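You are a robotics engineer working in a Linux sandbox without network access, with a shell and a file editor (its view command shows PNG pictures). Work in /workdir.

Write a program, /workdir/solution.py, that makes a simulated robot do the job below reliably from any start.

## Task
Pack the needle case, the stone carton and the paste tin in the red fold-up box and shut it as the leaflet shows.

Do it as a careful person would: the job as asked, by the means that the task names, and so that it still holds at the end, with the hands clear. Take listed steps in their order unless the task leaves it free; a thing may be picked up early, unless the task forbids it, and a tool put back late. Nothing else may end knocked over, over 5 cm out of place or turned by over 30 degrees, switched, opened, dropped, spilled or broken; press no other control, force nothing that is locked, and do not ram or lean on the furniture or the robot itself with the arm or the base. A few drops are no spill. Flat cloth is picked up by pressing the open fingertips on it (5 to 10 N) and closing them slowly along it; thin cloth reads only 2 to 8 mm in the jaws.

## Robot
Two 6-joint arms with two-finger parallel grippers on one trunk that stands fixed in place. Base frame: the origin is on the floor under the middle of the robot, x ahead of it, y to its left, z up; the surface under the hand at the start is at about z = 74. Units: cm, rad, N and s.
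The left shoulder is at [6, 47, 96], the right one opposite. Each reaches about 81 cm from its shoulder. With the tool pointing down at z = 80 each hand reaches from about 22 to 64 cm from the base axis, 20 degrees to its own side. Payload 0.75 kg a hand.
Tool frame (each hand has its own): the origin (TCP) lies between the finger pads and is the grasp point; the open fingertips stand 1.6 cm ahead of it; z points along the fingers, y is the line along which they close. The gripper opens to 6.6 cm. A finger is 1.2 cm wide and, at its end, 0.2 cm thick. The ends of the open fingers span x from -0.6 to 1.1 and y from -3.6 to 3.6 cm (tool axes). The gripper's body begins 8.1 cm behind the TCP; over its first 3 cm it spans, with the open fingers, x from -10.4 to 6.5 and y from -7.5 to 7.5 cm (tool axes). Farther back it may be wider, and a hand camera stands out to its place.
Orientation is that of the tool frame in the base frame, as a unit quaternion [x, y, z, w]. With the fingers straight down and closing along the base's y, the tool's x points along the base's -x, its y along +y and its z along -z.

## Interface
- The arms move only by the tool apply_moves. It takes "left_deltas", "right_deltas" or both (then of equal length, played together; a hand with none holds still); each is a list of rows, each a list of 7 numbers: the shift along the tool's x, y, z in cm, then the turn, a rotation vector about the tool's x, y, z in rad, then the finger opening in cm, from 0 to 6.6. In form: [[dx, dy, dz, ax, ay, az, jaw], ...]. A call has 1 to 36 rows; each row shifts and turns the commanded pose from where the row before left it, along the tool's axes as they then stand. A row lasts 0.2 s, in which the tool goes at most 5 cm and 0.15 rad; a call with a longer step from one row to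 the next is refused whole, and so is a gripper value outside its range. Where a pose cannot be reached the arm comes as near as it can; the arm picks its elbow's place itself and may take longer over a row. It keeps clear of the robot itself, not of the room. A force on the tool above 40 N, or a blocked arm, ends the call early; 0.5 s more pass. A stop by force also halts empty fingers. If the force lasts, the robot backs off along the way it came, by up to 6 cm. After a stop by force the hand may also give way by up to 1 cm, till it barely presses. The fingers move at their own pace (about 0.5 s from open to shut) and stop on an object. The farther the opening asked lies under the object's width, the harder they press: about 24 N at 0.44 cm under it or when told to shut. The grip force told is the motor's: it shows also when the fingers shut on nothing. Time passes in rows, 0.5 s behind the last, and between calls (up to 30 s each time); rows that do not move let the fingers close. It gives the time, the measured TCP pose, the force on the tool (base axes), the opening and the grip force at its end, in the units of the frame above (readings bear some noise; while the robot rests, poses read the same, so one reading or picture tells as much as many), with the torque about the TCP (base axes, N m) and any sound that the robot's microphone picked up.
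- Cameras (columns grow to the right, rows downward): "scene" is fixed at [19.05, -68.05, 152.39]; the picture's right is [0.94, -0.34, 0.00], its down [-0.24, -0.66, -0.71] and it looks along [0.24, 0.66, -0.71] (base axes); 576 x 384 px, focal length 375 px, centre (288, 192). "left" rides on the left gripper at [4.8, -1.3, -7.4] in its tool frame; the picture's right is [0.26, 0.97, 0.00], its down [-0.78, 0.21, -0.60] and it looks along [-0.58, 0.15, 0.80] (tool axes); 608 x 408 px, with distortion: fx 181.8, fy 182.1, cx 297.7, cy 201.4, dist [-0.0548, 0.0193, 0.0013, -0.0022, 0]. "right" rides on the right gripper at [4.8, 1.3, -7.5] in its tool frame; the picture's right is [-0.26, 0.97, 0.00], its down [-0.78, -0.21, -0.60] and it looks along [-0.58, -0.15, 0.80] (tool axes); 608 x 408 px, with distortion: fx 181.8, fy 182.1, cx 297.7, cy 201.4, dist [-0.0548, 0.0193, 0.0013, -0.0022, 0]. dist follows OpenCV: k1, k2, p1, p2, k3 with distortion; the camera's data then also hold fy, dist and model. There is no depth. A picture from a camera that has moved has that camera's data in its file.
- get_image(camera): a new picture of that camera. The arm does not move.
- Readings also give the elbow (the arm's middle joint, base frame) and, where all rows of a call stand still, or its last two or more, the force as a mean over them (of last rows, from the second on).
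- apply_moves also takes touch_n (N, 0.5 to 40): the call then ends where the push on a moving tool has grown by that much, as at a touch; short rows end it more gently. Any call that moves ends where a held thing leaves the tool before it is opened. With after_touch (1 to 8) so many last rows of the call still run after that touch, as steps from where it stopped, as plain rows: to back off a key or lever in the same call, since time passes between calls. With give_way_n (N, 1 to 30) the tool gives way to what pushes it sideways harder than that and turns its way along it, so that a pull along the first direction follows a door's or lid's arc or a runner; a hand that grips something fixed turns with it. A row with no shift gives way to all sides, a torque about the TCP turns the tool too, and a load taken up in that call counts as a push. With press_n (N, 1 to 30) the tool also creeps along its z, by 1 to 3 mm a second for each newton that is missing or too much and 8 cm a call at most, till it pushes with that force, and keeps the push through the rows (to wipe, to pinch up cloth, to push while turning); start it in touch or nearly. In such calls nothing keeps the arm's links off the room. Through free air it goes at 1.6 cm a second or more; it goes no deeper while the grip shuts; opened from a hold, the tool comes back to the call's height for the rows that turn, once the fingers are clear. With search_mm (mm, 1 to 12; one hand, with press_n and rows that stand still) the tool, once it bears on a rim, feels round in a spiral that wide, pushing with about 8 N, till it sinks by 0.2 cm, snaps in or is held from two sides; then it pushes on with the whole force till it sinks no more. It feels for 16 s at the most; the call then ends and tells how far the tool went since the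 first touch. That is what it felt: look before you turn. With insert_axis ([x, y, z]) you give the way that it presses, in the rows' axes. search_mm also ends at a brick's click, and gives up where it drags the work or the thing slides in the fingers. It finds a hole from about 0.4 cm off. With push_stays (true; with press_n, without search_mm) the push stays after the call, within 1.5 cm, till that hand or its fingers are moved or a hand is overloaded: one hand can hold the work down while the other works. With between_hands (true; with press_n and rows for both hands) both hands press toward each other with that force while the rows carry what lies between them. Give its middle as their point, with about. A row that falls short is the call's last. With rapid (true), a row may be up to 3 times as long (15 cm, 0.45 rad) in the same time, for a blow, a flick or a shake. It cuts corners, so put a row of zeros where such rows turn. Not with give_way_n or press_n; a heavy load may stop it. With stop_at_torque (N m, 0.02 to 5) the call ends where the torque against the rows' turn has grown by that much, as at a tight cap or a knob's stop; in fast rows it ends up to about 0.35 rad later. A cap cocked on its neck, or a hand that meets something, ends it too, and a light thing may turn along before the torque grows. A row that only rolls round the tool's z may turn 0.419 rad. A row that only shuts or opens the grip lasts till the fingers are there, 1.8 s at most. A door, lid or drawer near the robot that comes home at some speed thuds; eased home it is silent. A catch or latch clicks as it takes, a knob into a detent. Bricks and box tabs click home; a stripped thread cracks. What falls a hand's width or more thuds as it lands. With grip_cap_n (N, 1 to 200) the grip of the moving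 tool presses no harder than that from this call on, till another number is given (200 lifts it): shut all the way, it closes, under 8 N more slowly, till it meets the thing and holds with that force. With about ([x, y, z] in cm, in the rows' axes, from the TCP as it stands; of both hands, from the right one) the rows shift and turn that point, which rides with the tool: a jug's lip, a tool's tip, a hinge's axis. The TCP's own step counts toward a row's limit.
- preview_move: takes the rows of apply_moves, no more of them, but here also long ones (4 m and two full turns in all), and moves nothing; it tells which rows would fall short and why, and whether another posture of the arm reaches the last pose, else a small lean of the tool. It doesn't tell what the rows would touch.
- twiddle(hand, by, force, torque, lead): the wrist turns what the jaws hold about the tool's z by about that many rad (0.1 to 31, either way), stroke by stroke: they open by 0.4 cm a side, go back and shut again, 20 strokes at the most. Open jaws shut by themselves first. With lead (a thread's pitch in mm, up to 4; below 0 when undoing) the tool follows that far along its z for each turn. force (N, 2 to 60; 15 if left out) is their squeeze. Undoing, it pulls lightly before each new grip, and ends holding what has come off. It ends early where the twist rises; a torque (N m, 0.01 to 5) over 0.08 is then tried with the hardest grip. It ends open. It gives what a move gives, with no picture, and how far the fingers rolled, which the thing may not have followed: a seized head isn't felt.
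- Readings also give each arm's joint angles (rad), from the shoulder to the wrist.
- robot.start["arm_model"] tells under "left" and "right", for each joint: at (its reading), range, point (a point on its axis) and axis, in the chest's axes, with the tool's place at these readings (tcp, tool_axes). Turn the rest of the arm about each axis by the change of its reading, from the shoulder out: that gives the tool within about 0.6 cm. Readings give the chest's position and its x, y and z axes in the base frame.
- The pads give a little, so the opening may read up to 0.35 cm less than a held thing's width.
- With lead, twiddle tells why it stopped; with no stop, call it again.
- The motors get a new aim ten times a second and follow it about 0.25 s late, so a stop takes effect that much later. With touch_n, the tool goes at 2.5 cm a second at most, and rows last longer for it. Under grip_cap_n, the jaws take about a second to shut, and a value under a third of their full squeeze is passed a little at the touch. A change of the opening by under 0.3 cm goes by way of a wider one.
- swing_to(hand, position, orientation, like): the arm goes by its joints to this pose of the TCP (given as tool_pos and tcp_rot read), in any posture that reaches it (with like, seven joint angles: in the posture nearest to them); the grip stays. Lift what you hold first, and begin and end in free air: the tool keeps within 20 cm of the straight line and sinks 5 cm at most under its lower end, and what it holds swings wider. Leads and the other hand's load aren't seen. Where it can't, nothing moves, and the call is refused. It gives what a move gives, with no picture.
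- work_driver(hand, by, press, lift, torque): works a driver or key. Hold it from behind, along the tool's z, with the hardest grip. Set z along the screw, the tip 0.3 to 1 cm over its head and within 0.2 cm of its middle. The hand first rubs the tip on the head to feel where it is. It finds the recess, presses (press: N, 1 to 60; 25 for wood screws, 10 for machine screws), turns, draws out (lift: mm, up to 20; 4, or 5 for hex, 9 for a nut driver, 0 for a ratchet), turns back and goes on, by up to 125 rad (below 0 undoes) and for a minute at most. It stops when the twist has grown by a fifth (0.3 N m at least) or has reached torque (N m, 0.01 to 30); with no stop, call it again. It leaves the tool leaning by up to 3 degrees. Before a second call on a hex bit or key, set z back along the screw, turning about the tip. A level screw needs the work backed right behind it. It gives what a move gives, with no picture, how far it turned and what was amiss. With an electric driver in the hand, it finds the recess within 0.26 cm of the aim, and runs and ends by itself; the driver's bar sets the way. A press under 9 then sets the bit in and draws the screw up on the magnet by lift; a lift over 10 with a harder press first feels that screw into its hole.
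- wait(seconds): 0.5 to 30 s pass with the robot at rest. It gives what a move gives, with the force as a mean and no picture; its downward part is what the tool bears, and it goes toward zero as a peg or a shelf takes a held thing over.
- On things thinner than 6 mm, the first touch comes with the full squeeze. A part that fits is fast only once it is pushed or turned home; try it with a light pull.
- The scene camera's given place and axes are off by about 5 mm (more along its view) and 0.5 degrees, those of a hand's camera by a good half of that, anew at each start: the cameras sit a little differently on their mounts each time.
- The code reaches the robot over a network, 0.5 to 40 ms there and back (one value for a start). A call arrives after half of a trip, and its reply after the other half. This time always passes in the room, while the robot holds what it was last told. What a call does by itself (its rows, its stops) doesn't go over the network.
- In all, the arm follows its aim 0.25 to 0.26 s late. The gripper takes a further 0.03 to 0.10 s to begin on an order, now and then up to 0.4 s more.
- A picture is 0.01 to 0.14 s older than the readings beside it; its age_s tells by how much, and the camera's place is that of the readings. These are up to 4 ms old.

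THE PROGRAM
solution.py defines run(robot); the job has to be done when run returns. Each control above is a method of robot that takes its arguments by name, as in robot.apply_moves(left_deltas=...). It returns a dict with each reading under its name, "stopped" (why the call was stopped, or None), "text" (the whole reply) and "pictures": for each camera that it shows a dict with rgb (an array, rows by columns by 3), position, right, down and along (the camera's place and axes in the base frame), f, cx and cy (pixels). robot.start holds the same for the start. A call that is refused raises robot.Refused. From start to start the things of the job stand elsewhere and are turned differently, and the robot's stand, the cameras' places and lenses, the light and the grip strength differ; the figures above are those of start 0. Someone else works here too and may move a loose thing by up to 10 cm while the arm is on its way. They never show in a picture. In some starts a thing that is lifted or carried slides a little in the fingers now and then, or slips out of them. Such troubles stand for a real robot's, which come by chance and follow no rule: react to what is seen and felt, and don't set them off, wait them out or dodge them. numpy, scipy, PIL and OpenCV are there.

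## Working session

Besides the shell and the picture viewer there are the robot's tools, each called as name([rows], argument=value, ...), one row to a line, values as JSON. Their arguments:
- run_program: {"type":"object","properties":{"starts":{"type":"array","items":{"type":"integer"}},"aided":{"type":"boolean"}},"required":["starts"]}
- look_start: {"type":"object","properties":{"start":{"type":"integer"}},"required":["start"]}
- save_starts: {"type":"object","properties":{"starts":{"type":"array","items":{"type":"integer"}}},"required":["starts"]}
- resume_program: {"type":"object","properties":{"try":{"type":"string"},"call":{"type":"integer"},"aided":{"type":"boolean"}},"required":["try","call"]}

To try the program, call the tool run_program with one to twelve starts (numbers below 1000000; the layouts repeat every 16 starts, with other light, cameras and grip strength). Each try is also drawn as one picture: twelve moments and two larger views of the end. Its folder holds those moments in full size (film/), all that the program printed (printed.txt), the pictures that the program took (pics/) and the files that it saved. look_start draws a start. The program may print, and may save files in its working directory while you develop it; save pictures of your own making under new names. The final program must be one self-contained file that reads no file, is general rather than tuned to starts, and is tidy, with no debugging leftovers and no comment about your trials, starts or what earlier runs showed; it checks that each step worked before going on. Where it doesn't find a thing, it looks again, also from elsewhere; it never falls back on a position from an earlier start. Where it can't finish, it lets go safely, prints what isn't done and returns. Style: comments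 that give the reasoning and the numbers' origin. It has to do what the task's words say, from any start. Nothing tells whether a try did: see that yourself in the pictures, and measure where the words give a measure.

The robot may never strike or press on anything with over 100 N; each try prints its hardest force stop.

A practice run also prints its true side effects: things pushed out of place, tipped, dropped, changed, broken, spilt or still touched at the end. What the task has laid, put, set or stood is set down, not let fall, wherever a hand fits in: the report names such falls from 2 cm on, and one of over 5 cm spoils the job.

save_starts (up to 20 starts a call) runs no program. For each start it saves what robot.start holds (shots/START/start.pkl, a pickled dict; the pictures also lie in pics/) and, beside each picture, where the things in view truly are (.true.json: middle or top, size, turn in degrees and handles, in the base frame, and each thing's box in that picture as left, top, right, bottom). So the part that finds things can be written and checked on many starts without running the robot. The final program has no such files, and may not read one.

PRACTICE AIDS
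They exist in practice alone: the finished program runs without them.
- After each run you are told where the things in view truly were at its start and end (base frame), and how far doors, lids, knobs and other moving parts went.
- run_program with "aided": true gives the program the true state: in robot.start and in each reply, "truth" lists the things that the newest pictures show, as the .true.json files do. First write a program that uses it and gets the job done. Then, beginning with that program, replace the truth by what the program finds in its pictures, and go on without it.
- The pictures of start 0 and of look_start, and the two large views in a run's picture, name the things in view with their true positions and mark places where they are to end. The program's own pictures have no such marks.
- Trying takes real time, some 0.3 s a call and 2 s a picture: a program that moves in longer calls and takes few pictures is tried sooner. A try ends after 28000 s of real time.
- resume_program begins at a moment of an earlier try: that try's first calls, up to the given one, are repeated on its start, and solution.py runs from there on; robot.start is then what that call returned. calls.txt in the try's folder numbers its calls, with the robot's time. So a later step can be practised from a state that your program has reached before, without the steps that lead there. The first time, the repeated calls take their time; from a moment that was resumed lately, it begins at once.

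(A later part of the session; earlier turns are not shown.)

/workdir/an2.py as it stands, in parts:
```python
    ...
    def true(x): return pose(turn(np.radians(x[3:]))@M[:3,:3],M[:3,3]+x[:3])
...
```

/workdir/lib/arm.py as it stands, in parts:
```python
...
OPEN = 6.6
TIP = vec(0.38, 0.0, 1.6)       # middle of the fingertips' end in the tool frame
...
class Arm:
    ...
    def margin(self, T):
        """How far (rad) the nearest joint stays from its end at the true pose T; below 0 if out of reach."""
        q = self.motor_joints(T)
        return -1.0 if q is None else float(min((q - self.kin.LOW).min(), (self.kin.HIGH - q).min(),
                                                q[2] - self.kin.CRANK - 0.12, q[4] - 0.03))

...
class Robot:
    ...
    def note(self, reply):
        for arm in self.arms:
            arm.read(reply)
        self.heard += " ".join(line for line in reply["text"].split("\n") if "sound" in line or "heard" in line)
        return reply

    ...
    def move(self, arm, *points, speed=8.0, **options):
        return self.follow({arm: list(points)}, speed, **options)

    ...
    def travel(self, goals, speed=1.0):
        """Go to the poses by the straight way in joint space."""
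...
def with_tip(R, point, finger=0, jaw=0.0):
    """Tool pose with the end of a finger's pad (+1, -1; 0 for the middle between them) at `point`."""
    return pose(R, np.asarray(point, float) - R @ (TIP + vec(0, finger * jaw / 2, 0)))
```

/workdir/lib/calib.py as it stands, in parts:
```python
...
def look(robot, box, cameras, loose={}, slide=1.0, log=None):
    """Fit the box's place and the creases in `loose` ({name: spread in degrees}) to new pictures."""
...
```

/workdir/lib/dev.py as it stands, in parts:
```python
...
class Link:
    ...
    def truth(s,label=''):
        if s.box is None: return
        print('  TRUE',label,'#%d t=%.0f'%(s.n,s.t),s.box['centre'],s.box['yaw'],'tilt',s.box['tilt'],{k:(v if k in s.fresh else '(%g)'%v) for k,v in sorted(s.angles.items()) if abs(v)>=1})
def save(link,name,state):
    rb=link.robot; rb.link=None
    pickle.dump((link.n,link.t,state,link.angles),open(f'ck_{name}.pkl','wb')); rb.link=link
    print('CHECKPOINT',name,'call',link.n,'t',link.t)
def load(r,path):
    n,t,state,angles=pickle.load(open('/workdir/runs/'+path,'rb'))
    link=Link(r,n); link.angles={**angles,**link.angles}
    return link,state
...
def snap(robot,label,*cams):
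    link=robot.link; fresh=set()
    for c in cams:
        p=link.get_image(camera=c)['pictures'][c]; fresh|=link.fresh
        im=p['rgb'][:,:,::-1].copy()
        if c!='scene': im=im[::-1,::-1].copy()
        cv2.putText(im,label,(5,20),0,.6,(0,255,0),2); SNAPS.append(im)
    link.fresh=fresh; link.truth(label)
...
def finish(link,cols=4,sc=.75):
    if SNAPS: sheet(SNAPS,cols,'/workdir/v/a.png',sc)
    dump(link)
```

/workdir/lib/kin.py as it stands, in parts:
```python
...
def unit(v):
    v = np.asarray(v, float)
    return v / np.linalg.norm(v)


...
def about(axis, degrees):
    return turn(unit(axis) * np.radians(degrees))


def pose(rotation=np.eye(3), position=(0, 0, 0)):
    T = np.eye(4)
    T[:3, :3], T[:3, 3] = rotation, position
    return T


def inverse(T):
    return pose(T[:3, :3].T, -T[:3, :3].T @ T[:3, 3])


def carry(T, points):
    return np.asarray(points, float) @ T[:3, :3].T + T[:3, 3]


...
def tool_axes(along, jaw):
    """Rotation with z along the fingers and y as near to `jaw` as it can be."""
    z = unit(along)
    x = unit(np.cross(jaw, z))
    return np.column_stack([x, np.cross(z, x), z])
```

```bash
cd /workdir; cat lib/fold.py lib/fold_old.py lib/dev.py lib/dbg.py; cat runs/021_start9/solution.py
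```

```text
from calib import *

NO_PUSH = np.zeros(3)
FLAP_LENGTH = {"side": 4.83, "inner": 4.65, "wing": 4.07, "flap": 3.85}


def raised(T, height):
    return pose(T[:3, :3], T[:3, 3] + UP * height)


def crease_frame(box, name, along):
    """Frame on the table under a crease: x out across the flat panel, y along the crease, z up."""
    _, point, axis, _ = PANELS[name]
    out = np.cross(UP, axis)
    origin = point * [1, 1, 0] + along * np.abs(axis)
    return box.frame @ pose(np.column_stack([out, np.cross(UP, out), UP]), origin)


def facing(arm, frame, jaw_way):
    """+1 or -1: the sense of tool y along `jaw_way` that turns the camera to the shoulder."""
    x = np.cross(jaw_way, -UP)
    return 1 if x @ (arm.kin.shoulder - frame[:3, 3]) > 0 else -1


def holding_pose(arm, point, tilt=30):
    out = unit((point - arm.kin.shoulder) * [1, 1, 0])
    R = tool_axes(-UP + out * np.tan(np.radians(tilt)), np.cross(UP, out))
    # Tilted, the fingertips bear on their rear corners, which lie lower than their middles.
    return with_tip(R, point + UP * (CARD + 0.52 * np.sin(np.radians(tilt))))


def press(robot, arm, T, force=14):
    robot.move(arm, raised(T, 1), speed=8)
    robot.move(arm, raised(T, 0.15), (raised(T, 0.15), arm.jaw, -UP * force), raised(T, 0.15), speed=4)


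def lift(robot, arm, height=7):
    robot.move(arm, (arm.goal, arm.jaw, NO_PUSH), raised(arm.goal, 1), raised(arm.goal, height))


def drag(robot, arm, box, place, point=(0, 0, 0), tilt=25):
    T = holding_pose(arm, box.at(*point), tilt)
    robot.travel({arm: raised(T, 7)})
    press(robot, arm, T)
    grasp = inverse(box.frame) @ arm.goal
    robot.move(arm, *[lying(*(box.place + s * (place - box.place))) @ grasp for s in np.linspace(0.1, 1, 10)], speed=5)
    lift(robot, arm)
    box.place = np.array(place, float)


def sweep(robot, arm, box, name, along, final, lean=6, tilt=0, push=11, hold=8, length=None):
    import dev
    length = length or FLAP_LENGTH[name.rstrip("+-")]
    C = crease_frame(box, name, along)
    out = C[:3, 0]
    sense = facing(arm, C, out)
    away = C[:3, 1] * np.sign(C[:3, 1] @ (C[:3, 3] - arm.kin.shoulder))
    R = tool_axes(-UP - out * np.tan(np.radians(lean)) + away * np.tan(np.radians(tilt)), sense * out)
    low = 0.2 * np.sin(np.radians(lean)) + 0.52 * np.sin(np.radians(tilt))

    def P(x, z):
        return with_tip(R, carry(C, (x, 0, z + low)), sense, OPEN)
    def rep(s): print("  ", name, s, dev.tip(arm, C, sense), arm.width, C[:3,:3].T@arm.force, [a.force for a in robot.arms if a is not arm])
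    robot.travel({arm: P(length + 0.7, 8)})
    robot.move(arm, (P(length + 0.7, 3), OPEN))
    look(robot, box, [arm])
    C = crease_frame(box, name, along)
    for attempt in range(3):
        robot.move(arm, P(length + 0.7, 0.8), P(length + 0.6, 0.15), P(length, 0.15), (P(length, 0.15), OPEN, -3 * out), speed=3); rep("edge")
        robot.move(arm, (P(length, 0), OPEN, -4 * out - 7 * UP), speed=3); rep("down")
        way = [(P(length, 0), OPEN, -push * out - 3 * UP), (P(length, 0), OPEN, -push * out)]
        for a in np.radians([4, 8, 12, 17, 23, 30]):
            way.append((P(length * np.cos(a), length * np.sin(a)), OPEN, -push * out + UP * min(1.0, 5 * a)))
        robot.move(arm, *way, speed=4); rep("30")
        dev.snap(robot, name + " 30", arm.name)
        if carry(inverse(C) @ arm.actual, TIP + vec(0, sense * arm.width / 2, 0))[0] > length * np.cos(a) - 0.8:
            break
        robot.move(arm, (P(length + 0.7, 3.5), OPEN, NO_PUSH))
    way = []
    for a in np.linspace(35, final, 16):
        c, s = np.cos(np.radians(a)), np.sin(np.radians(a))
        r = np.interp(a, [40, 90], [length, length - 1.1])
        x = length * c if a < 90 else r * c
        force = np.interp(a, [35, 70], [push, 5]) * (-out if a < 90 else -out * s + UP * c)
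        way.append((P(x + 0.15 * s, r * s + 0.15 * (1 - c)), OPEN, force))
    robot.move(arm, *way, speed=5); rep("over")
    robot.note(robot.link.wait(seconds=hold))
    dev.snap(robot, name + " swept", arm.name)
    robot.move(arm, *[(T, OPEN, NO_PUSH) for T, _, _ in way[:4:-2]], P(2.5, 7), speed=8)
    box.angles[name] = 0.58 * final
    look(robot, box, [arm], {name: 8})
    print("seen", box.place, box.angles[name]); robot.link.truth()


def hold_down(robot, arm, box, point, force=18, tilt=30):
    T = holding_pose(arm, box.at(*point), tilt)
    robot.travel({arm: raised(T, 8)})
    press(robot, arm, T, force)
from calib import *

NO_PUSH = np.zeros(3)
FLAP_LENGTH = {"side": 4.83, "inner": 4.65, "wing": 4.07, "flap": 3.85}


def raised(T, height):
    return pose(T[:3, :3], T[:3, 3] + UP * height)


def crease_frame(box, name, along):
    """Frame on the table under a crease: x out across the flat panel, y along the crease, z up."""
    _, point, axis, _ = PANELS[name]
    out = np.cross(UP, axis)
    origin = point * [1, 1, 0] + along * np.abs(axis)
    return box.frame @ pose(np.column_stack([out, np.cross(UP, out), UP]), origin)


def facing(arm, frame, jaw_way):
    """+1 or -1: the sense of tool y along `jaw_way` that turns the camera to the shoulder."""
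    x = np.cross(jaw_way, -UP)
    return 1 if x @ (arm.kin.shoulder - frame[:3, 3]) > 0 else -1


def holding_pose(arm, point, tilt=30):
    out = unit((point - arm.kin.shoulder) * [1, 1, 0])
    R = tool_axes(-UP + out * np.tan(np.radians(tilt)), np.cross(UP, out))
    # Tilted, the fingertips bear on their rear corners, which lie lower than their middles.
    return with_tip(R, point + UP * (CARD + 0.52 * np.sin(np.radians(tilt))))


def press(robot, arm, T, force=14):
    robot.move(arm, raised(T, 1), speed=8)
    robot.move(arm, raised(T, 0.15), (raised(T, 0.15), arm.jaw, -UP * force), raised(T, 0.15), speed=4)


def lift(robot, arm, height=7):
    robot.move(arm, (arm.goal, arm.jaw, NO_PUSH), raised(arm.goal, 1), raised(arm.goal, height))


def drag(robot, arm, box, place, point=(0, 0, 0), tilt=25):
    T = holding_pose(arm, box.at(*point), tilt)
    robot.travel({arm: raised(T, 7)})
    press(robot, arm, T)
    grasp = inverse(box.frame) @ arm.goal
    robot.move(arm, *[lying(*(box.place + s * (place - box.place))) @ grasp for s in np.linspace(0.1, 1, 10)], speed=5)
    lift(robot, arm)
    box.place = np.array(place, float)


def pry(robot, arm, box, name, along, cap=18, force=20, more=6, pull=0.6, top=28, inside=0.8, speed=2):
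    import dev
    C = crease_frame(box, name, along)
    out, length = C[:3, 0], FLAP_LENGTH[name.rstrip("+-")]
    sense = facing(arm, C, out)
    shut = length + inside
    wide = min(OPEN, shut + 0.9)

    def P(C, roll, jaw, back=0.0):
        R = about(-C[:3, 1], roll) @ tool_axes(-UP, sense * C[:3, 0])
        return with_tip(R, carry(C, (-inside - back, 0, CARD + 0.15)), -sense, jaw)
    def rep(s): print("  ", s, "in", dev.tip(arm, C, -sense), "out", dev.tip(arm, C, sense), arm.width, arm.force, robot.link.last[arm.name + "_finger_force"])
    level = -np.degrees(0.25 / shut)
    robot.travel({arm: raised(P(C, level, wide), 7)})
    robot.move(arm, (raised(P(C, level, wide), 3), wide), grip_cap_n=cap)
    look(robot, box, [arm])
    C = crease_frame(box, name, along)
    T = P(C, level, wide)
    robot.move(arm, raised(T, 0.6), T, (T, wide, -UP * force), T, speed=4); rep("down")
    T = P(C, level, shut)
    robot.move(arm, (T, shut - 1.8), T, T, T, T, T); rep("shut")
    for part in np.split(np.linspace(0.1, 1, 9), 3):
        robot.move(arm, *[(P(C, level + s * (top - level), shut, pull * s), arm.jaw, -UP * (force + more * s)) for s in part], speed=speed); rep(part[-1])
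        dev.snap(robot, name + " pried", arm.name)
    T = arm.goal
    robot.move(arm, (raised(T, 0.3), arm.jaw, NO_PUSH))
    robot.move(arm, (raised(T, 0.6), OPEN), raised(T, 0.6), raised(P(C, top / 2, shut, pull), 3), raised(P(C, 0, shut), 6), grip_cap_n=200)
    box.angles[name] = 12
    look(robot, box, [arm], {name: 8})
    print("seen", box.place, box.angles[name])


def sweep(robot, arm, box, name, along, angle, lean=0, tilt=20, wait=12):
    C = crease_frame(box, name, along)
    out, length = C[:3, 0], FLAP_LENGTH[name.rstrip("+-")]
    sense = facing(arm, C, out)
    away = C[:3, 1] * np.sign(C[:3, 1] @ (C[:3, 3] - arm.kin.shoulder))
    R = tool_axes(-UP - out * np.tan(np.radians(lean)) + away * np.tan(np.radians(tilt)), sense * out)

    def P(x, z):
        return with_tip(R, carry(C, (x, 0, z)), sense, OPEN)
    first = box.angles[name]
    edge = length * np.cos(np.radians(first))
    low = 0.5 + 0.5 * np.sin(np.radians(tilt))
    robot.travel({arm: P(edge + 0.8, 7)})
    robot.move(arm, P(edge + 0.8, 2), speed=8)
    way = [P(edge + 0.8, low)]
    for a in np.linspace(first, angle, 20):
        x, z = (length - 0.5) * np.cos(np.radians(a)), (length - 0.5) * np.sin(np.radians(a))
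        below = np.interp(a, [first, 60, 100], [z - low, 1.6, 0.6])
        way.append(P(x * np.interp(a, [60, 100], [1, 0.88]), max(low, z - below) if a < 100 else 0.15 + 0.88 * z))
    robot.move(arm, *way, speed=4)
    robot.note(robot.link.wait(seconds=wait))
    import dev; dev.snap(robot, name + " swept", arm.name)
    robot.move(arm, *way[:-10:-1], P(2, 7), speed=6)
    box.angles[name] = 0.58 * angle
    look(robot, box, [arm], {name: 10})
    print("seen", box.place, box.angles[name])
"""Development harness: counts calls, logs, checkpoints, truth."""
import pickle, os, glob, time, copy
from dbg import *
SHORT={'right side':'side+','left side':'side-','right back ear':'back ear+','left back ear':'back ear-','right front ear':'front ear+','left front ear':'front ear-','back wall':'back','front wall':'front','wall top':'top','inner wall':'inner','lid':'lid','lid flap':'flap','right lid wing':'wing+','left lid wing':'wing-'}
class Link:
    def __init__(s,r,n=0):
        s.r=r; s.start=r.start; s.Refused=r.Refused; s.n=n; s.log=[]; s.angles={}; s.box=None; s.things={}; s.robot=None; s.t=r.start.get('t',0); s.pics=[]; s.take(r.start)
    def take(s,rep):
        s.fresh=set()
        for t in rep.get('truth',[]) or []:
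            n=t['name']
            if n=='red fold-up box': s.box=t
            elif n[16:] in SHORT: s.angles[SHORT[n[16:]]]=t['now']; s.fresh.add(SHORT[n[16:]])
            else: s.things[n]=t
    def __getattr__(s,name):
        if name.startswith('__') or name=='r': raise AttributeError(name)
        f=getattr(s.r,name)
        def call(**kw):
            s.n+=1
            rep=f(**kw); s.take(rep); s.t=rep.get('t',s.t); s.last=rep
            if name=='get_image': s.pics.append((s.n,kw['camera'],rep['pictures'][kw['camera']]))
            if s.robot is not None and 't' in rep:
                s.log.append(dict(n=s.n,name=name,kw=kw,text=rep['text'],stopped=rep['stopped'],arms={a.name:dict(aim=a.aim.copy(),goal=a.goal.copy(),heading=a.heading.copy(),bias=a.bias.copy(),offsets=a.offsets.copy(),q=np.delete(rep[a.name+'_joint angles'],2),F=rep.get(a.name+'_mean force',rep[a.name+'_wrist_force'])) for a in s.robot.arms}))
                extra=[l for l in rep['text'].split('\n') if not l.startswith(('left_','right_','t:','chest','left joints','right joints','stops so far'))]
                if extra: print('   [%d t=%.1f]'%(s.n,s.t),extra)
            return rep
        return call
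    def truth(s,label=''):
        if s.box is None: return
        print('  TRUE',label,'#%d t=%.0f'%(s.n,s.t),s.box['centre'],s.box['yaw'],'tilt',s.box['tilt'],{k:(v if k in s.fresh else '(%g)'%v) for k,v in sorted(s.angles.items()) if abs(v)>=1})
def save(link,name,state):
    rb=link.robot; rb.link=None
    pickle.dump((link.n,link.t,state,link.angles),open(f'ck_{name}.pkl','wb')); rb.link=link
    print('CHECKPOINT',name,'call',link.n,'t',link.t)
def load(r,path):
    n,t,state,angles=pickle.load(open('/workdir/runs/'+path,'rb'))
    link=Link(r,n); link.angles={**angles,**link.angles}
    return link,state
def dump(link):
    pickle.dump(link.log,open('log.pkl','wb'))
def tip(arm,B,finger=0):
    from arm import TIP
    return carry(inverse(B)@arm.actual,TIP+vec(0,finger*arm.width/2,0))
def snap(robot,label,*cams):
    link=robot.link; fresh=set()
    for c in cams:
        p=link.get_image(camera=c)['pictures'][c]; fresh|=link.fresh
        im=p['rgb'][:,:,::-1].copy()
        if c!='scene': im=im[::-1,::-1].copy()
        cv2.putText(im,label,(5,20),0,.6,(0,255,0),2); SNAPS.append(im)
    link.fresh=fresh; link.truth(label)
SNAPS=[]
def finish(link,cols=4,sc=.75):
    if SNAPS: sheet(SNAPS,cols,'/workdir/v/a.png',sc)
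    dump(link)
from vis import *
import pickle
np.set_printoptions(precision=2,suppress=True,linewidth=200)
def rd(r,h): return pose(Rotation.from_quat(r[h+'_tcp_rot']).as_matrix(),r[h+'_tool_pos'])
def overlay(p,frames,label='',sc=1):
    im=cv2.resize(p.rgb[:,:,::-1],None,fx=sc,fy=sc,interpolation=cv2.INTER_CUBIC)
    idx,uv,n,alone,sh=visible_rim(p,frames)
    if len(idx):
        off,clear=find_edges(p,uv,n,alone,3)
        for q,a,o,c in zip(uv,alone,off,clear):
            col=((0,255,0) if a else (255,255,0)) if c>0 and abs(o)<1.2 else (255,0,255)
            cv2.circle(im,tuple(np.round(((q+.5)*sc-.5)*8).astype(int)),8,col,-1,cv2.LINE_AA,3)
    cv2.putText(im,label,(5,im.shape[0]-8),0,.55,(0,255,255),2)
    return im
def sheet(ims,cols,out='/workdir/v/a.png',sc=1):
    H=max(i.shape[0] for i in ims);W=max(i.shape[1] for i in ims)
    ims=[np.pad(i,((0,H-i.shape[0]),(0,W-i.shape[1]),(0,0))) for i in ims]
    while len(ims)%cols: ims.append(np.zeros_like(ims[0]))
    im=np.vstack([np.hstack(ims[i:i+cols]) for i in range(0,len(ims),cols)])
    cv2.imwrite(out,im if sc==1 else cv2.resize(im,None,fx=sc,fy=sc,interpolation=cv2.INTER_AREA))
import sys; sys.path.insert(0,'/workdir/lib')
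from fold import *
import dev
def pry2(robot, arm, box, name, along, cap=13, force=15, drop=0.45, top=30, inside=1.2, speed=2.5):
    C = crease_frame(box, name, along)
    out, length = C[:3, 0], FLAP_LENGTH[name.rstrip("+-")]
    sense = facing(arm, C, out)
    shut = length + inside
    wide = min(OPEN, shut + 0.7)
    def P(C, roll, jaw):
        R = about(-C[:3, 1], roll) @ tool_axes(-UP, sense * C[:3, 0])
        return with_tip(R, carry(C, (-inside, 0, CARD + 0.1)), -sense, jaw)
    def rep(s): print("  ", name, s, "in", dev.tip(arm, C, -sense), "out", dev.tip(arm, C, sense), arm.width, C[:3,:3].T@arm.force, robot.link.last[arm.name + "_finger_force"], C[:3,1]@robot.link.last[arm.name + "_moment"])
    level = -np.degrees(drop / shut)
    robot.travel({arm: raised(P(C, level, wide), 7)})
    robot.move(arm, (raised(P(C, level, wide), 3), wide), grip_cap_n=cap)
    look(robot, box, [arm])
    C = crease_frame(box, name, along)
    T = P(C, level, wide)
    robot.move(arm, raised(T, 0.6), T, (T, wide, -UP * force), T, speed=4); rep("down")
    T = P(C, level, shut)
    robot.move(arm, (T, shut - 1.5), T, T, T, T, T); rep("shut")
    for part in np.split(np.linspace(0.1, 1, 9), 3):
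        robot.move(arm, *[(P(C, level + s * (top - level), shut), arm.jaw, -UP * (force + 4 * s)) for s in part], speed=speed); rep(round(part[-1],2))
    dev.snap(robot, name + " pried", arm.name)
    T = arm.goal
    robot.move(arm, (raised(T, 0.3), arm.jaw, NO_PUSH))
    robot.move(arm, (raised(T, 0.6), OPEN), raised(T, 0.6), raised(P(C, top / 2, shut), 3), raised(P(C, 0, shut), 6), grip_cap_n=200)
def run(r):
    link,(robot,box)=dev.load(r,'018_start9/ck_drag.pkl'); robot.link=link; link.robot=robot
    L,R=robot.arms
    pry2(robot,L,box,'side+',-5)
    pry2(robot,L,box,'side-',-5,drop=.6)
    robot.travel({L:parked(L)})
    pry2(robot,R,box,'wing+',23,inside=1.8)
    pry2(robot,R,box,'wing-',23,inside=1.8,drop=.6)
    pry2(robot,R,box,'flap',0,inside=2,drop=.52)
    dev.snap(robot,'end','scene')
    dev.finish(link,3,.6)
```

View /workdir/start0/pics/000_scene.png

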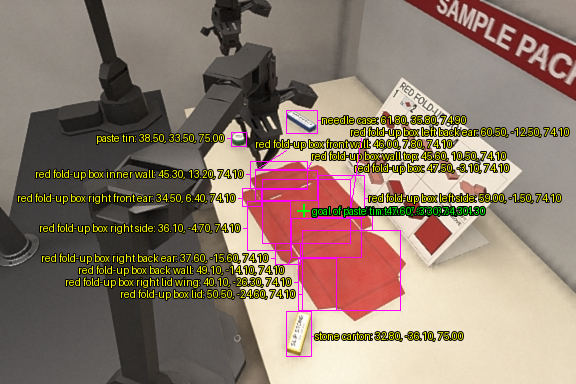

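```bash
cd /workdir; ls v pics shots/0 shots/0/pics runs; python3 -c "
import json;d=json.load(open([__import__('glob').glob('shots/0/**/*scene*true.json',recursive=True)][0][0]));print(json.dumps(d)[:6000])"
```

```text
pics:

runs:
002_start0
003_start15
004_start15
005_start15
006_start9
007_start9
008_start9
009_start9
010_start9
011_start9
012_start15
013_start9
014_start9
015_start9
016_start9
017_start9
018_start9
019_start9
020_start9
021_start9
022_start9
023_start9
024_start9
025_start9

shots/0:
pics
start.pkl

shots/0/pics:
000_left.json
000_left.png
000_left.true.json
000_right.json
000_right.png
000_right.true.json
000_scene.json
000_scene.png
000_scene.true.json

v:
a.png
b.png
r0.png
s0.png
{"time_s": 0.0, "things": [{"name": "needle case", "centre": [61.8, 35.8, 74.9], "size": [12.5, 3.4, 1.9], "yaw": -69.0, "tilt": 0, "foot_top_z": [74.0, 75.9], "box": [286, 110, 317, 133]}, {"name": "red fold-up box inside", "top": [47.6, -3.3, 74.3], "size": [15.6, 13.6], "yaw": -172.0}, {"name": "stone carton", "centre": [32.8, -36.1, 75.0], "size": [8.5, 3.0, 2.0], "yaw": 52.0, "tilt": 0, "foot_top_z": [74.0, 76.0], "box": [286, 311, 311, 356]}, {"name": "paste tin", "centre": [38.5, 33.5, 75.0], "size": [5.4, 5.4, 2.0], "yaw": -27.0, "tilt": 0, "foot_top_z": [74.0, 76.0], "box": [231, 132, 246, 146]}, {"name": "red fold-up box", "centre": [47.5, -3.1, 74.1], "size": [18.3, 17.3, 0.3], "yaw": -172.0, "tilt": 0, "foot_top_z": [74.0, 74.3], "box": [262, 179, 350, 243]}, {"name": "red fold-up box right side", "centre": [36.1, -4.7, 74.1], "moves": "turns", "axis": [-0.14, 0.99, 0.0], "pivot": [38.5, -4.4, 74.1], "now": 0.0, "shut_open": [90.0, 0.0], "box": [247, 201, 290, 250]}, {"name": "red fold-up box right back ear", "centre": [37.6, -15.6, 74.1], "handles": [[38.3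, -17.6, 74.1]], "moves": "turns", "axis": [-0.99, -0.14, 0.0], "pivot": [37.2, -13.0, 74.1], "now": 0.0, "shut_open": [90.0, 0.0], "box": [275, 243, 300, 264]}, {"name": "red fold-up box back wall", "centre": [49.1, -14.1, 74.1], "moves": "turns", "axis": [-0.99, -0.14, 0.0], "pivot": [48.7, -11.7, 74.1], "now": -0.0, "shut_open": [90.0, 0.0], "box": [291, 218, 361, 257]}, {"name": "red fold-up box right lid wing", "centre": [40.1, -26.3, 74.1], "handles": [[38.9, -27.6, 74.1]], "moves": "turns", "axis": [-0.14, 0.99, 0.0], "pivot": [41.9, -25.8, 74.1], "now": 0.0, "shut_open": [90.0, 0.0], "box": [298, 258, 336, 310]}, {"name": "red fold-up box right front ear", "centre": [34.5, 6.4, 74.1], "handles": [[34.7, 8.7, 74.1]], "moves": "turns", "axis": [0.99, 0.14, 0.0], "pivot": [34.9, 3.5, 74.1], "now": -0.0, "shut_open": [90.0, 0.0], "box": [242, 188, 261, 206]}, {"name": "red fold-up box inner wall", "centre": [45.3, 13.2, 74.1], "handles": [[45.0, 14.8, 74.1]], "moves": "turns", "axis": [0.99, 0.14, 0.0], "pivot": [45.6, 10.9, 74.1], "now": 0.0, "shut_open": [90.0, 0.0], "box": [250, 161, 307, 188]}, {"name": "red fold-up box wall top", "centre": [45.6, 10.5, 74.1], "moves": "turns", "axis": [0.99, 0.14, 0.0], "pivot": [45.7, 10.2, 74.1], "now": -0.0, "shut_open": [90.0, 0.0], "box": [255, 169, 307, 189]}, {"name": "red fold-up box lid", "centre": [50.5, -24.6, 74.1], "moves": "turns", "axis": [-0.99, -0.14, 0.0], "pivot": [49.4, -16.5, 74.1], "now": 0.0, "shut_open": [90.0, 0.0], "box": [302, 230, 400, 310]}, {"name": "red fold-up box front wall", "centre": [46.0, 7.8, 74.1], "moves": "turns", "axis": [0.99, 0.14, 0.0], "pivot": [46.3, 5.4, 74.1], "now": -0.0, "shut_open": [90.0, 0.0], "box": [255, 170, 317, 200]}, {"name": "red fold-up box left back ear", "centre": [60.5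, -12.5, 74.1], "handles": [[59.8, -14.6, 74.1]], "moves": "turns", "axis": [-0.99, -0.14, 0.0], "pivot": [60.2, -9.8, 74.1], "now": 0.0, "shut_open": [90.0, 0.0], "box": [350, 211, 372, 230]}, {"name": "red fold-up box left side", "centre": [59.0, -1.5, 74.1], "moves": "turns", "axis": [0.14, -0.99, 0.0], "pivot": [56.6, -1.9, 74.1], "now": 0.0, "shut_open": [90.0, 0.0], "box": [318, 175, 364, 217]}]}
```

```bash
cd /workdir; cp lib/fold.py lib/fold_v2.py; cat > lib/fold.py <<'EOF'
from calib import *
import dev

NO_PUSH = np.zeros(3)
FLAP_LENGTH = {"side": 4.83, "inner": 4.65, "wing": 4.07, "flap": 3.85}


def raised(T, height):
    return pose(T[:3, :3], T[:3, 3] + UP * height)


def sin(degrees):
    return np.sin(np.radians(degrees))


def cos(degrees):
    return np.cos(np.radians(degrees))


def tan(degrees):
    return np.tan(np.radians(degrees))


def crease_frame(box, name, along, inward=False):
    """Frame on the table under a crease: x out across the flat panel, y along the crease, z up."""
    _, point, axis, _ = PANELS[name]
    out = np.cross(UP, axis) * (-1 if inward else 1)
    origin = point * [1, 1, 0] + along * np.abs(axis)
    return box.frame @ pose(np.column_stack([out, np.cross(UP, out), UP]), origin)


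class Stance:
    """A hand at a crease: jaws across it, camera to the shoulder, tilted along it as far as the reach needs."""

    def __init__(self, arm, C, spots, lean=6, tilts=(0, 8, 16, 24, 32, 40)):
        self.arm, self.C = arm, C
        self.outer = 1 if np.cross(C[:3, 0], -UP) @ (arm.kin.shoulder - C[:3, 3]) > 0 else -1
        self.away = np.sign(C[:3, 1] @ (C[:3, 3] - arm.kin.shoulder))
        self.lean = lean
        for self.tilt in tilts:
            if min(arm.margin(self.at(*spot)) for spot in spots) > 0.3:
                break

    def at(self, x, z, lean=None, jaw=OPEN, finger=1):
        """Pose with the lowest corner of the outer (or inner, -1) finger's pad at (x, z)."""
        lean = self.lean if lean is None else lean
        R = about(vec(0, 1, 0), lean) @ tool_axes(vec(0, self.away * sin(self.tilt), -cos(self.tilt)), vec(self.outer, 0, 0))
        R = self.C[:3, :3] @ R
        point = carry(self.C, (x, 0, z)) + UP * 0.52 * abs(R[2, 0])
        return with_tip(R, point, self.outer * finger, jaw)

    def tip(self, finger=1):
        return carry(inverse(self.C) @ self.arm.actual, TIP + vec(0, self.outer * finger * self.arm.width / 2, 0))


def holding_pose(arm, point, tilts=(10, 18, 26, 34, 42)):
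    out = unit((point - arm.kin.shoulder) * [1, 1, 0])
    for tilt in tilts:
        R = tool_axes(-UP + out * tan(tilt), np.cross(UP, out))
        # Tilted, the fingertips bear on their rear corners, which lie lower than their middles.
        T = with_tip(R, point + UP * (CARD + 0.52 * sin(tilt)) - out * 0.52 * cos(tilt) * 0)
        if arm.margin(T) > 0.3:
            break
    return T


def press(robot, arm, T, force=14, against=NO_PUSH):
    robot.move(arm, raised(T, 1), speed=8)
    robot.move(arm, raised(T, 0.15), (raised(T, 0.15), arm.jaw, -UP * force),
               (raised(T, 0.15), arm.jaw, against - UP * force), speed=4)


def lift(robot, arm, height=7):
    robot.move(arm, (arm.goal, arm.jaw, NO_PUSH), raised(arm.goal, 0.7), raised(arm.goal, 1.5), raised(arm.goal, height))


def hold_down(robot, arm, box, point, force=20, against=NO_PUSH, height=8, **how):
    T = holding_pose(arm, box.at(*point), **how)
    arm.jaw = 0.0
    robot.travel({arm: raised(T, height)})
    press(robot, arm, T, force, against)


def report(stance, label):
    arm = stance.arm
    print("  ", label, stance.tip(), arm.width, stance.C[:3, :3].T @ arm.force)


def heave(robot, arm, C, reach, angle, push=12):
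    """Lift a flat edge by friction and swing it about the line C."""
    out = C[:3, 0]
    s = Stance(arm, C, [(reach + 1, 0), (reach * cos(angle), reach * sin(angle))])
    print("tilt", s.tilt)
    arm.jaw = OPEN
    robot.travel({arm: s.at(reach + 0.8, 7)})
    robot.move(arm, s.at(reach + 0.8, 1.0))
    robot.move(arm, s.at(reach + 0.7, 0.15), s.at(reach, 0.15), (s.at(reach, 0.15), OPEN, -3 * out), speed=3); report(s, "edge")
    robot.move(arm, (s.at(reach, 0), OPEN, -4 * out - 6 * UP), speed=3); report(s, "down")
    way = [(s.at(reach, 0), OPEN, -push * out - 3 * UP), (s.at(reach, 0), OPEN, -push * out)]
    arc = [(s.at(reach * cos(a), reach * sin(a)), OPEN, -push * (out * cos(a) + UP * sin(a)) * np.interp(a, [20, 45], [1, 0.75])
            + min(1.5, a / 8) * (UP * cos(a) - out * sin(a))) for a in np.linspace(0, angle, 13)[1:]]
    robot.move(arm, *way, *arc[:6], speed=5); report(s, "half")
    dev.snap(robot, "half", "scene")
    robot.move(arm, *arc[6:], speed=6); report(s, "top")
    dev.snap(robot, "top", "scene")
    back = [(T, OPEN, f * 0.5) for T, _, f in arc[-2:4:-1]]
    a = angle * 0.45
    robot.move(arm, *back, (s.at(reach * cos(a), reach * sin(a)), OPEN, NO_PUSH), s.at(reach * cos(a) + 1.5, reach * sin(a) + 3), speed=8)
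EOF
cat > solution.py <<'EOF'
import sys; sys.path.insert(0,'/workdir/lib')
from fold import *
def run(r):
    link,(robot,box)=dev.load(r,'018_start9/ck_drag.pkl'); robot.link=link; link.robot=robot
    L,R=robot.arms
    look(robot,box,[L]); print(box.place); link.truth()
    robot.travel({L:raised(holding_pose(L,box.at(-12,-6,0)),12)})
    for name,s,holder,lifter in (('side+',1,R,L),('side-',-1,L,R)):
        C=crease_frame(box,name,0,inward=True)
        hold_down(robot,holder,box,(12.2*s,0,0),against=5*C[:3,0]); print(holder.force)
        heave(robot,lifter,C,23.11,45)
        lift(robot,holder)
        dev.snap(robot,'after','scene')
        look(robot,box,[holder],{name:10}); print(box.place,box.angles[name])
        robot.move(lifter,raised(lifter.goal,2))
    dev.save(link,'tipped',(robot,box))
    dev.finish(link,3,.7)
EOF
```

```text
(no output)
```

resume_program(try="018_start9", call=36, aided=true)

```text
start 9: the program ran to its end; ended at 137 s after 34 calls; force stops 0; side effects: none; picture: runs/026_start9/film.png
truly, at the start (base frame, cm): needle case middle [55.4, 38.8, 74.9], turned 116.0 degrees; red fold-up box inside top [44.0, 9.5, 74.3], turned -180.0 degrees; stone carton middle [51.8, -41.3, 75.0], turned 166.0 degrees; paste tin middle [37.2, 41.7, 75.0], turned -68.0 degrees; red fold-up box middle [44.0, 9.6, 74.1], turned -180.0 degrees; red fold-up box inner wall middle [44.0, 26.1, 74.1], turned to 0.0 degrees (shut 90.0, open 0.0); red fold-up box wall top middle [44.0, 23.5, 74.1], turned to -0.0 degrees (shut 90.0, open 0.0); red fold-up box right back ear middle [32.5, -1.4, 74.1], turned to 0.0 degrees (shut 90.0, open 0.0); red fold-up box right lid wing middle [33.5, -12.3, 74.1], turned to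 0.0 degrees (shut 90.0, open 0.0); red fold-up box front wall middle [44.0, 20.7, 74.1], turned to -0.0 degrees (shut 90.0, open 0.0); red fold-up box right front ear middle [32.4, 20.9, 74.1], turned to -0.0 degrees (shut 90.0, open 0.0); red fold-up box left front ear middle [55.5, 20.9, 74.1], turned to -0.0 degrees (shut 90.0, open 0.0); red fold-up box right side middle [32.4, 9.6, 74.1], turned to 0.0 degrees (shut 90.0, open 0.0); red fold-up box lid middle [44.0, -12.0, 74.1], turned to 0.0 degrees (shut 90.0, open 0.0); red fold-up box back wall middle [44.0, -1.4, 74.1], turned to -0.0 degrees (shut 90.0, open 0.0); red fold-up box lid flap middle [44.1, -22.1, 74.1], turned to 0.0 degrees (shut 90.0, open 0.0)
truly, at the end (base frame, cm): needle case middle [55.4, 38.8, 74.9], turned 116.0 degrees; red fold-up box inside top [40.0, 8.4, 74.3], turned 179.0 degrees; stone carton middle [51.8, -41.3, 75.0], turned 166.0 degrees; paste tin middle [37.2, 41.7, 75.0], turned -68.0 degrees; red fold-up box middle [40.0, 8.5, 74.1], turned 179.0 degrees; red fold-up box left side middle [51.5, 8.4, 74.6], turned to 10.8 degrees (shut 90.0, open 0.0); red fold-up box left front ear middle [51.6, 19.7, 74.6], turned to 0.2 degrees (shut 90.0, open 0.0); red fold-up box right side middle [28.5, 8.6, 74.8], turned to 14.6 degrees (shut 90.0, open 0.0); red fold-up box left back ear middle [51.4, -2.6, 74.6], turned to 0.8 degrees (shut 90.0, open 0.0); red fold-up box right back ear middle [28.4, -2.4, 74.8], turned to 0.5 degrees (shut 90.0, open 0.0); red fold-up box front wall middle [40.1, 19.6, 74.2], turned to 0.7 degrees (shut 90.0, open 0.0); red fold-up box right front ear middle [28.6, 19.9, 74.8], turned to 0.2 degrees (shut 90.0, open 0.0); red fold-up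 box back wall middle [39.9, -2.5, 74.1], turned to 0.0 degrees (shut 90.0, open 0.0); red fold-up box wall top middle [40.1, 22.4, 74.2], turned to -0.0 degrees (shut 90.0, open 0.0); red fold-up box inner wall middle [40.1, 25.0, 74.3], turned to -0.0 degrees (shut 90.0, open 0.0); red fold-up box left lid wing middle [50.3, -13.5, 74.2], turned to 1.4 degrees (shut 90.0, open 0.0)
truly, parts that move: red fold-up box inner wall turns from 90 (shut) to 0 (open) degrees: 0 at the start, 0 to 0 on the way, -0 at the end; red fold-up box wall top turns from 90 (shut) to 0 (open) degrees: -0 at the start, -0 to -0 on the way, -0 at the end; red fold-up box right back ear turns from 90 (shut) to 0 (open) degrees: 0 at the start, 0 to 0.6 on the way, 0.5 at the end; red fold-up box right lid wing turns from 90 (shut) to 0 (open) degrees: 0 at the start, 0 to 4.7 on the way, 1.4 at the end; red fold-up box front wall turns from 90 (shut) to 0 (open) degrees: -0 at the start, -0 to 2.3 on the way, 0.7 at the end; red fold-up box right front ear turns from 90 (shut) to 0 (open) degrees: -0 at the start, -0 to 0.2 on the way, 0.2 at the end; red fold-up box left front ear turns from 90 (shut) to 0 (open) degrees: -0 at the start, -0.3 to 0.2 on the way, 0.2 at the end; red fold-up box right side turns from 90 (shut) to 0 (open) degrees: 0 at the start, -0.1 to 41.8 on the way, 14.6 at the end
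[ 39.36   8.4  182.17]
  TRUE  #37 t=81 [39.2, 7.9, 74.1] -179.0 tilt 0 {}
[-9.5 -9.  18.4]
tilt 40
   edge [23.34  0.23  0.48] 6.6 [12.51 -5.28  2.  ]
   down [23.34  0.19  0.48] 6.6 [ 8.96 -1.24 11.9 ]
   half [21.6   0.61  8.78] 6.6 [19.15 -4.23 -0.1 ]
  TRUE half #47 t=101 [38.7, 8.3, 77.3] -178.0 tilt 20 {'back': 5.6, 'side+': 19.5, 'side-': 5.7, 'wing+': 1.7}
   top [16.65  0.64 16.51] 6.6 [14.48 -3.35  3.7 ]
  TRUE top #49 t=104 [36.8, 8.3, 80.4] -178.0 tilt 43 {'back': 13.5, 'side+': 41.8, 'side-': 7.5, 'wing+': 4.7}
  TRUE after #52 t=110 [39.5, 8.5, 74.2] -179.0 tilt 0 {'side+': 9.5, 'wing+': 1.5}
[ 39.63   8.92 181.33] 4.815548534298813
[ 8.5 -3.8 26.4]
tilt 24
   edge [22.98  0.06  0.46] 6.6 [ 8.14 10.41  2.3 ]
   down [23.    0.11  0.35] 6.6 [ 0.26 -6.11 15.4 ]
   half [20.67  0.22  8.49] 6.6 [ 4.95 -2.12 -4.  ]
  TRUE half #63 t=127 [39.9, 8.6, 76.9] -179.0 tilt 18 {'back': 5.0, 'front': 1.7, 'side+': 29.9, 'side-': 17.4, 'wing+': 1.4}
   top [16.05  0.36 15.34] 6.6 [10.16 10.87  0.1 ]
  TRUE top #65 t=130 [41.4, 8.6, 79.8] -179.0 tilt 38 {'back': 11.8, 'front': 2.3, 'side+': 31.5, 'side-': 37.9, 'wing+': 1.4}
  TRUE after #68 t=136 [40.0, 8.5, 74.1] 179.0 tilt 0 {'side+': 14.6, 'side-': 10.8, 'wing+': '(1.4)', 'wing-': 1.4}
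[ 40.11   9.06 180.05] 10.156979737070568
CHECKPOINT tipped call 70 t 136.8
```

View /workdir/v/a.png

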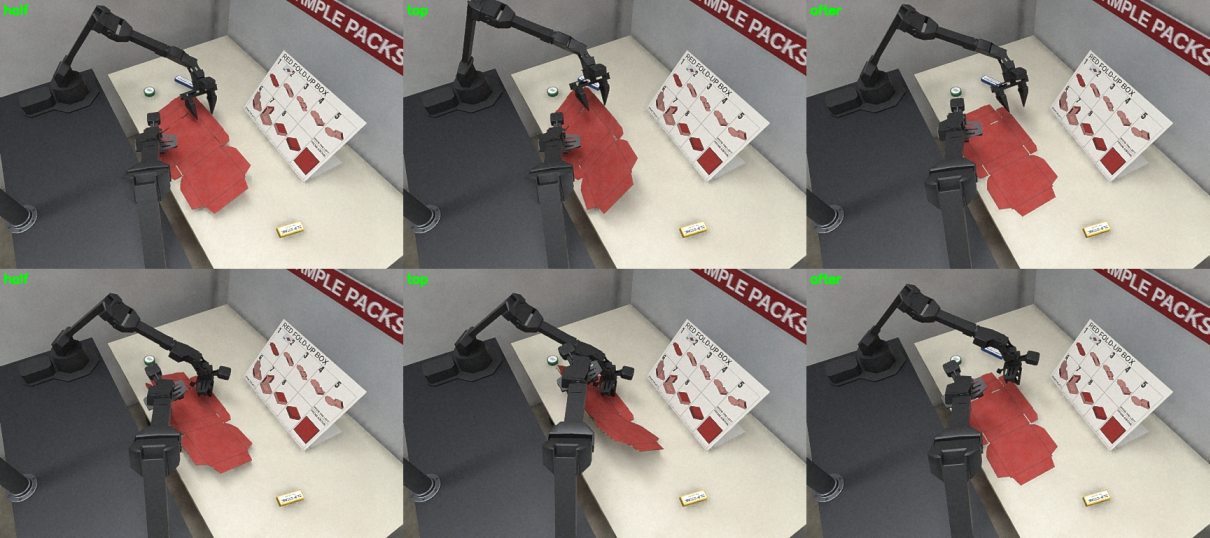

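```bash
cd /workdir; sed -i 's/> 0.3:/> 0.1:/' lib/fold.py; cat >> lib/fold.py <<'EOF'


def sweep(robot, arm, C, length, first, final, push=9, hold=10):
    """Fold a panel that already stands `first` degrees off the table over to `final`."""
    out = C[:3, 0]
    s = Stance(arm, C, [(length + 1, 0), (0, length), (length * cos(final), 2)], tilts=(16, 24, 32, 40))
    print("tilt", s.tilt)

    def corner(a):
        return length * cos(a) + 0.15 * sin(a), length * sin(a) + 0.15 * (1 - cos(a))
    x, z = corner(first)
    depth = min(z - 0.15, 1.2)
    arm.jaw = OPEN
    robot.travel({arm: s.at(x + 0.8, 7)})
    robot.move(arm, s.at(x + 0.8, 1.5))
    robot.move(arm, s.at(x + 0.7, z - depth), s.at(x, z - depth), (s.at(x, z - depth), OPEN, -0.6 * push * out), speed=3); report(s, "edge")
    way = []
    for a in np.linspace(first, final, 22)[1:]:
        d = np.interp(a, [45, 85], [depth, 1.2])
        x, z = corner(a)
        if a < 85:
            x, z = x - d * sin(s.lean), z - d
        else:
            x, z = x - d * cos(a), z - d * sin(a)
        tangent = UP * cos(a) - out * sin(a)
        force = 5 * tangent - np.interp(a, [30, 70], [0.8 * push, 0]) * (out * cos(a) + UP * sin(a))
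        force *= np.interp(a, [first, first + 12], [0.7, 1])
        jaw = float(np.interp(a, [50, 100], [OPEN, 3.2]))
        way.append((s.at(x, z, jaw=jaw), jaw, force))
    robot.move(arm, *way[:7], speed=4); report(s, "50"); dev.snap(robot, "50", "scene")
    robot.move(arm, *way[7:], speed=5); report(s, "over")
    dev.snap(robot, "over", arm.name)
    robot.note(robot.link.wait(seconds=hold))
    dev.snap(robot, "held", "scene")
    robot.move(arm, *[(T, jaw, NO_PUSH) for T, jaw, _ in way[:9:-2]], (s.at(2.5, length + 2), OPEN), speed=8)
EOF
cat > solution.py <<'EOF'
import sys; sys.path.insert(0,'/workdir/lib')
from fold import *
def run(r):
    link,(robot,box)=dev.load(r,'026_start9/ck_tipped.pkl'); robot.link=link; link.robot=robot
    L,R=robot.arms
    box.angles['side+']=14.6
    robot.travel({R:raised(holding_pose(R,box.at(5,6,0)),12)})
    for name,s,holder,lifter in (('side-',-1,R,L),('side+',1,L,R)):
        y=2*holder.side
        C=crease_frame(box,name,y)
        hold_down(robot,holder,box,(-5*s,-y,0),against=4*C[:3,0]); print(holder.force)
        sweep(robot,lifter,C,4.83,box.angles[name],145)
        lift(robot,holder,9)
        box.angles[name]=78
        dev.snap(robot,'after','scene')
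        look(robot,box,[holder],{name:10}); print(box.place,box.angles[name])
        robot.move(lifter,raised(lifter.goal,2))
        if s<0: robot.travel({R:raised(holding_pose(R,box.at(12,6,0)),12)})
    dev.save(link,'sides',(robot,box))
    dev.finish(link,4,.55)
EOF
```

```text
(no output)
```

resume_program(try="026_start9", call=70, aided=true)

```text
start 9: the program ran to its end; ended at 205 s after 36 calls; force stops 0; side effects: none; picture: runs/027_start9/film.png
truly, at the start (base frame, cm): needle case middle [55.4, 38.8, 74.9], turned 116.0 degrees; red fold-up box inside top [44.0, 9.5, 74.3], turned -180.0 degrees; stone carton middle [51.8, -41.3, 75.0], turned 166.0 degrees; paste tin middle [37.2, 41.7, 75.0], turned -68.0 degrees; red fold-up box middle [44.0, 9.6, 74.1], turned -180.0 degrees; red fold-up box inner wall middle [44.0, 26.1, 74.1], turned to 0.0 degrees (shut 90.0, open 0.0); red fold-up box wall top middle [44.0, 23.5, 74.1], turned to -0.0 degrees (shut 90.0, open 0.0); red fold-up box right back ear middle [32.5, -1.4, 74.1], turned to 0.0 degrees (shut 90.0, open 0.0); red fold-up box right lid wing middle [33.5, -12.3, 74.1], turned to 0.0 degrees (shut 90.0, open 0.0); red fold-up box front wall middle [44.0, 20.7, 74.1], turned to -0.0 degrees (shut 90.0, open 0.0); red fold-up box right front ear middle [32.4, 20.9, 74.1], turned to -0.0 degrees (shut 90.0, open 0.0); red fold-up box left front ear middle [55.5, 20.9, 74.1], turned to -0.0 degrees (shut 90.0, open 0.0); red fold-up box right side middle [32.4, 9.6, 74.1], turned to 0.0 degrees (shut 90.0, open 0.0); red fold-up box lid middle [44.0, -12.0, 74.1], turned to 0.0 degrees (shut 90.0, open 0.0); red fold-up box back wall middle [44.0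, -1.4, 74.1], turned to -0.0 degrees (shut 90.0, open 0.0); red fold-up box lid flap middle [44.1, -22.1, 74.1], turned to 0.0 degrees (shut 90.0, open 0.0)
truly, at the end (base frame, cm): needle case middle [55.4, 38.8, 74.9], turned 116.0 degrees; red fold-up box inside top [43.6, 9.7, 74.3], turned -178.0 degrees; stone carton middle [51.8, -41.3, 75.0], turned 166.0 degrees; paste tin middle [37.2, 41.7, 75.0], turned -68.0 degrees; red fold-up box middle [43.6, 9.8, 74.2], turned -178.0 degrees; red fold-up box right side middle [33.6, 9.5, 76.4], turned to 70.3 degrees (shut 90.0, open 0.0); red fold-up box front wall middle [43.3, 20.9, 74.2], turned to 0.1 degrees (shut 90.0, open 0.0); red fold-up box left side middle [54.0, 10.1, 76.2], turned to 57.6 degrees (shut 90.0, open 0.0); red fold-up box wall top middle [43.2, 23.6, 74.2], turned to -0.0 degrees (shut 90.0, open 0.0); red fold-up box right back ear middle [34.0, -1.5, 76.4], turned to 0.5 degrees (shut 90.0, open 0.0); red fold-up box left front ear middle [53.7, 21.4, 76.2], turned to 0.2 degrees (shut 90.0, open 0.0); red fold-up box inner wall middle [43.1, 26.3, 74.2], turned to -0.0 degrees (shut 90.0, open 0.0); red fold-up box right front ear middle [33.3, 20.8, 76.4], turned to 0.2 degrees (shut 90.0, open 0.0); red fold-up box back wall middle [43.9, -1.3, 74.2], turned to -0.0 degrees (shut 90.0, open 0.0); red fold-up box left back ear middle [54.3, -0.9, 76.2], turned to 0.7 degrees (shut 90.0, open 0.0); red fold-up box right lid wing middle [33.7, -12.4, 74.2], turned to 1.3 degrees (shut 90.0, open 0.0)
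truly, parts that move: red fold-up box inner wall turns from 90 (shut) to 0 (open) degrees: 0 at the start, 0 to 0 on the way, -0 at the end; red fold-up box wall top turns from 90 (shut) to 0 (open) degrees: -0 at the start, -0 to -0 on the way, -0 at the end; red fold-up box right back ear turns from 90 (shut) to 0 (open) degrees: 0 at the start, 0 to 0.6 on the way, 0.5 at the end; red fold-up box right lid wing turns from 90 (shut) to 0 (open) degrees: 0 at the start, 0 to 4.7 on the way, 1.3 at the end; red fold-up box front wall turns from 90 (shut) to 0 (open) degrees: -0 at the start, -0 to 2.3 on the way, 0.1 at the end; red fold-up box right front ear turns from 90 (shut) to 0 (open) degrees: -0 at the start, -0 to 0.2 on the way, 0.2 at the end; red fold-up box left front ear turns from 90 (shut) to 0 (open) degrees: -0 at the start, -0.3 to 0.2 on the way, 0.2 at the end; red fold-up box right side turns from 90 (shut) to 0 (open) degrees: 0 at the start, -0.1 to 119.5 on the way, 70.3 at the end
[-10.  -12.   19.3]
tilt 16
   edge [5.11 0.2  0.22] 6.6 [15.3  -2.81  8.5 ]
   50 [3.13 0.54 2.96] 6.37 [14.7  -5.71 -4.4 ]
  TRUE 50 #79 t=151 [39.9, 8.8, 74.1] -180.0 tilt 0 {'side+': 14.6, 'side-': 47.9, 'wing+': '(1.4)', 'wing-': '(1.4)'}
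   over [-0.92  1.1   3.6 ] 3.27 [26.5  -3.22  6.6 ]
  TRUE over #81 t=154 [39.5, 9.1, 74.1] -177.0 tilt 0 {'side+': 14.6, 'side-': 99.1, 'wing+': 1.4, 'wing-': '(1.4)'}
  TRUE held #83 t=165 [39.5, 9.2, 74.1] -177.0 tilt 0 {'side+': 14.6, 'side-': 99.8, 'wing+': 1.4, 'wing-': '(1.4)'}
  TRUE after #86 t=171 [39.8, 9.2, 74.1] -178.0 tilt 0 {'side+': 14.6, 'side-': 57.9, 'wing+': 1.4, 'wing-': '(1.4)'}
[ 39.94   9.65 182.82] 67.8862987267176
[ 6.8 -0.7 23.8]
tilt 16
   edge [ 4.6  -0.1   0.32] 6.6 [ 4.84 -1.24  0.3 ]
   50 [ 2.63 -0.1   3.28] 6.14 [ 2.78 -2.44 -6.2 ]
  TRUE 50 #97 t=187 [39.8, 9.2, 74.1] -178.0 tilt 0 {'side+': 57.7, 'side-': 57.9, 'wing+': 1.4, 'wing-': '(1.4)'}
   over [-1.72 -0.65  3.38] 3.07 [23.46 24.98 17.9 ]
  TRUE over #99 t=190 [40.0, 9.6, 74.1] -178.0 tilt 0 {'side+': 119.2, 'side-': 57.9, 'wing+': 1.3, 'wing-': '(1.4)'}
  TRUE held #101 t=201 [40.1, 9.7, 74.1] -178.0 tilt 0 {'side+': 119.4, 'side-': 57.9, 'wing+': 1.3, 'wing-': '(1.4)'}
   [102 t=201.3] ['right hand out of reach, approached as far as the arm can: row 1 (row 1: the arm would meet the other arm; short by 0.4 cm and 0.0 rad)']
STOP None ['right hand out of reach, approached as far as the arm can: row 1 (row 1: the arm would meet the other arm; short by 0.4 cm and 0.0 rad)']
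   [103 t=204.3] ['stopped in row 13 (left hand): the arm was blocked (hand on the other arm); the commanded pose is now the measured one']
STOP stopped in row 13 (left hand): the arm was blocked (hand on the other arm); the commanded pose is now the measured one []
  TRUE after #104 t=204 [43.6, 9.8, 74.2] -178.0 tilt 0 {'side+': 70.3, 'side-': 57.6, 'wing+': 1.3, 'wing-': '(1.4)'}
[ 40.4    9.87 184.1 ] 78.0
CHECKPOINT sides call 106 t 205.4
```

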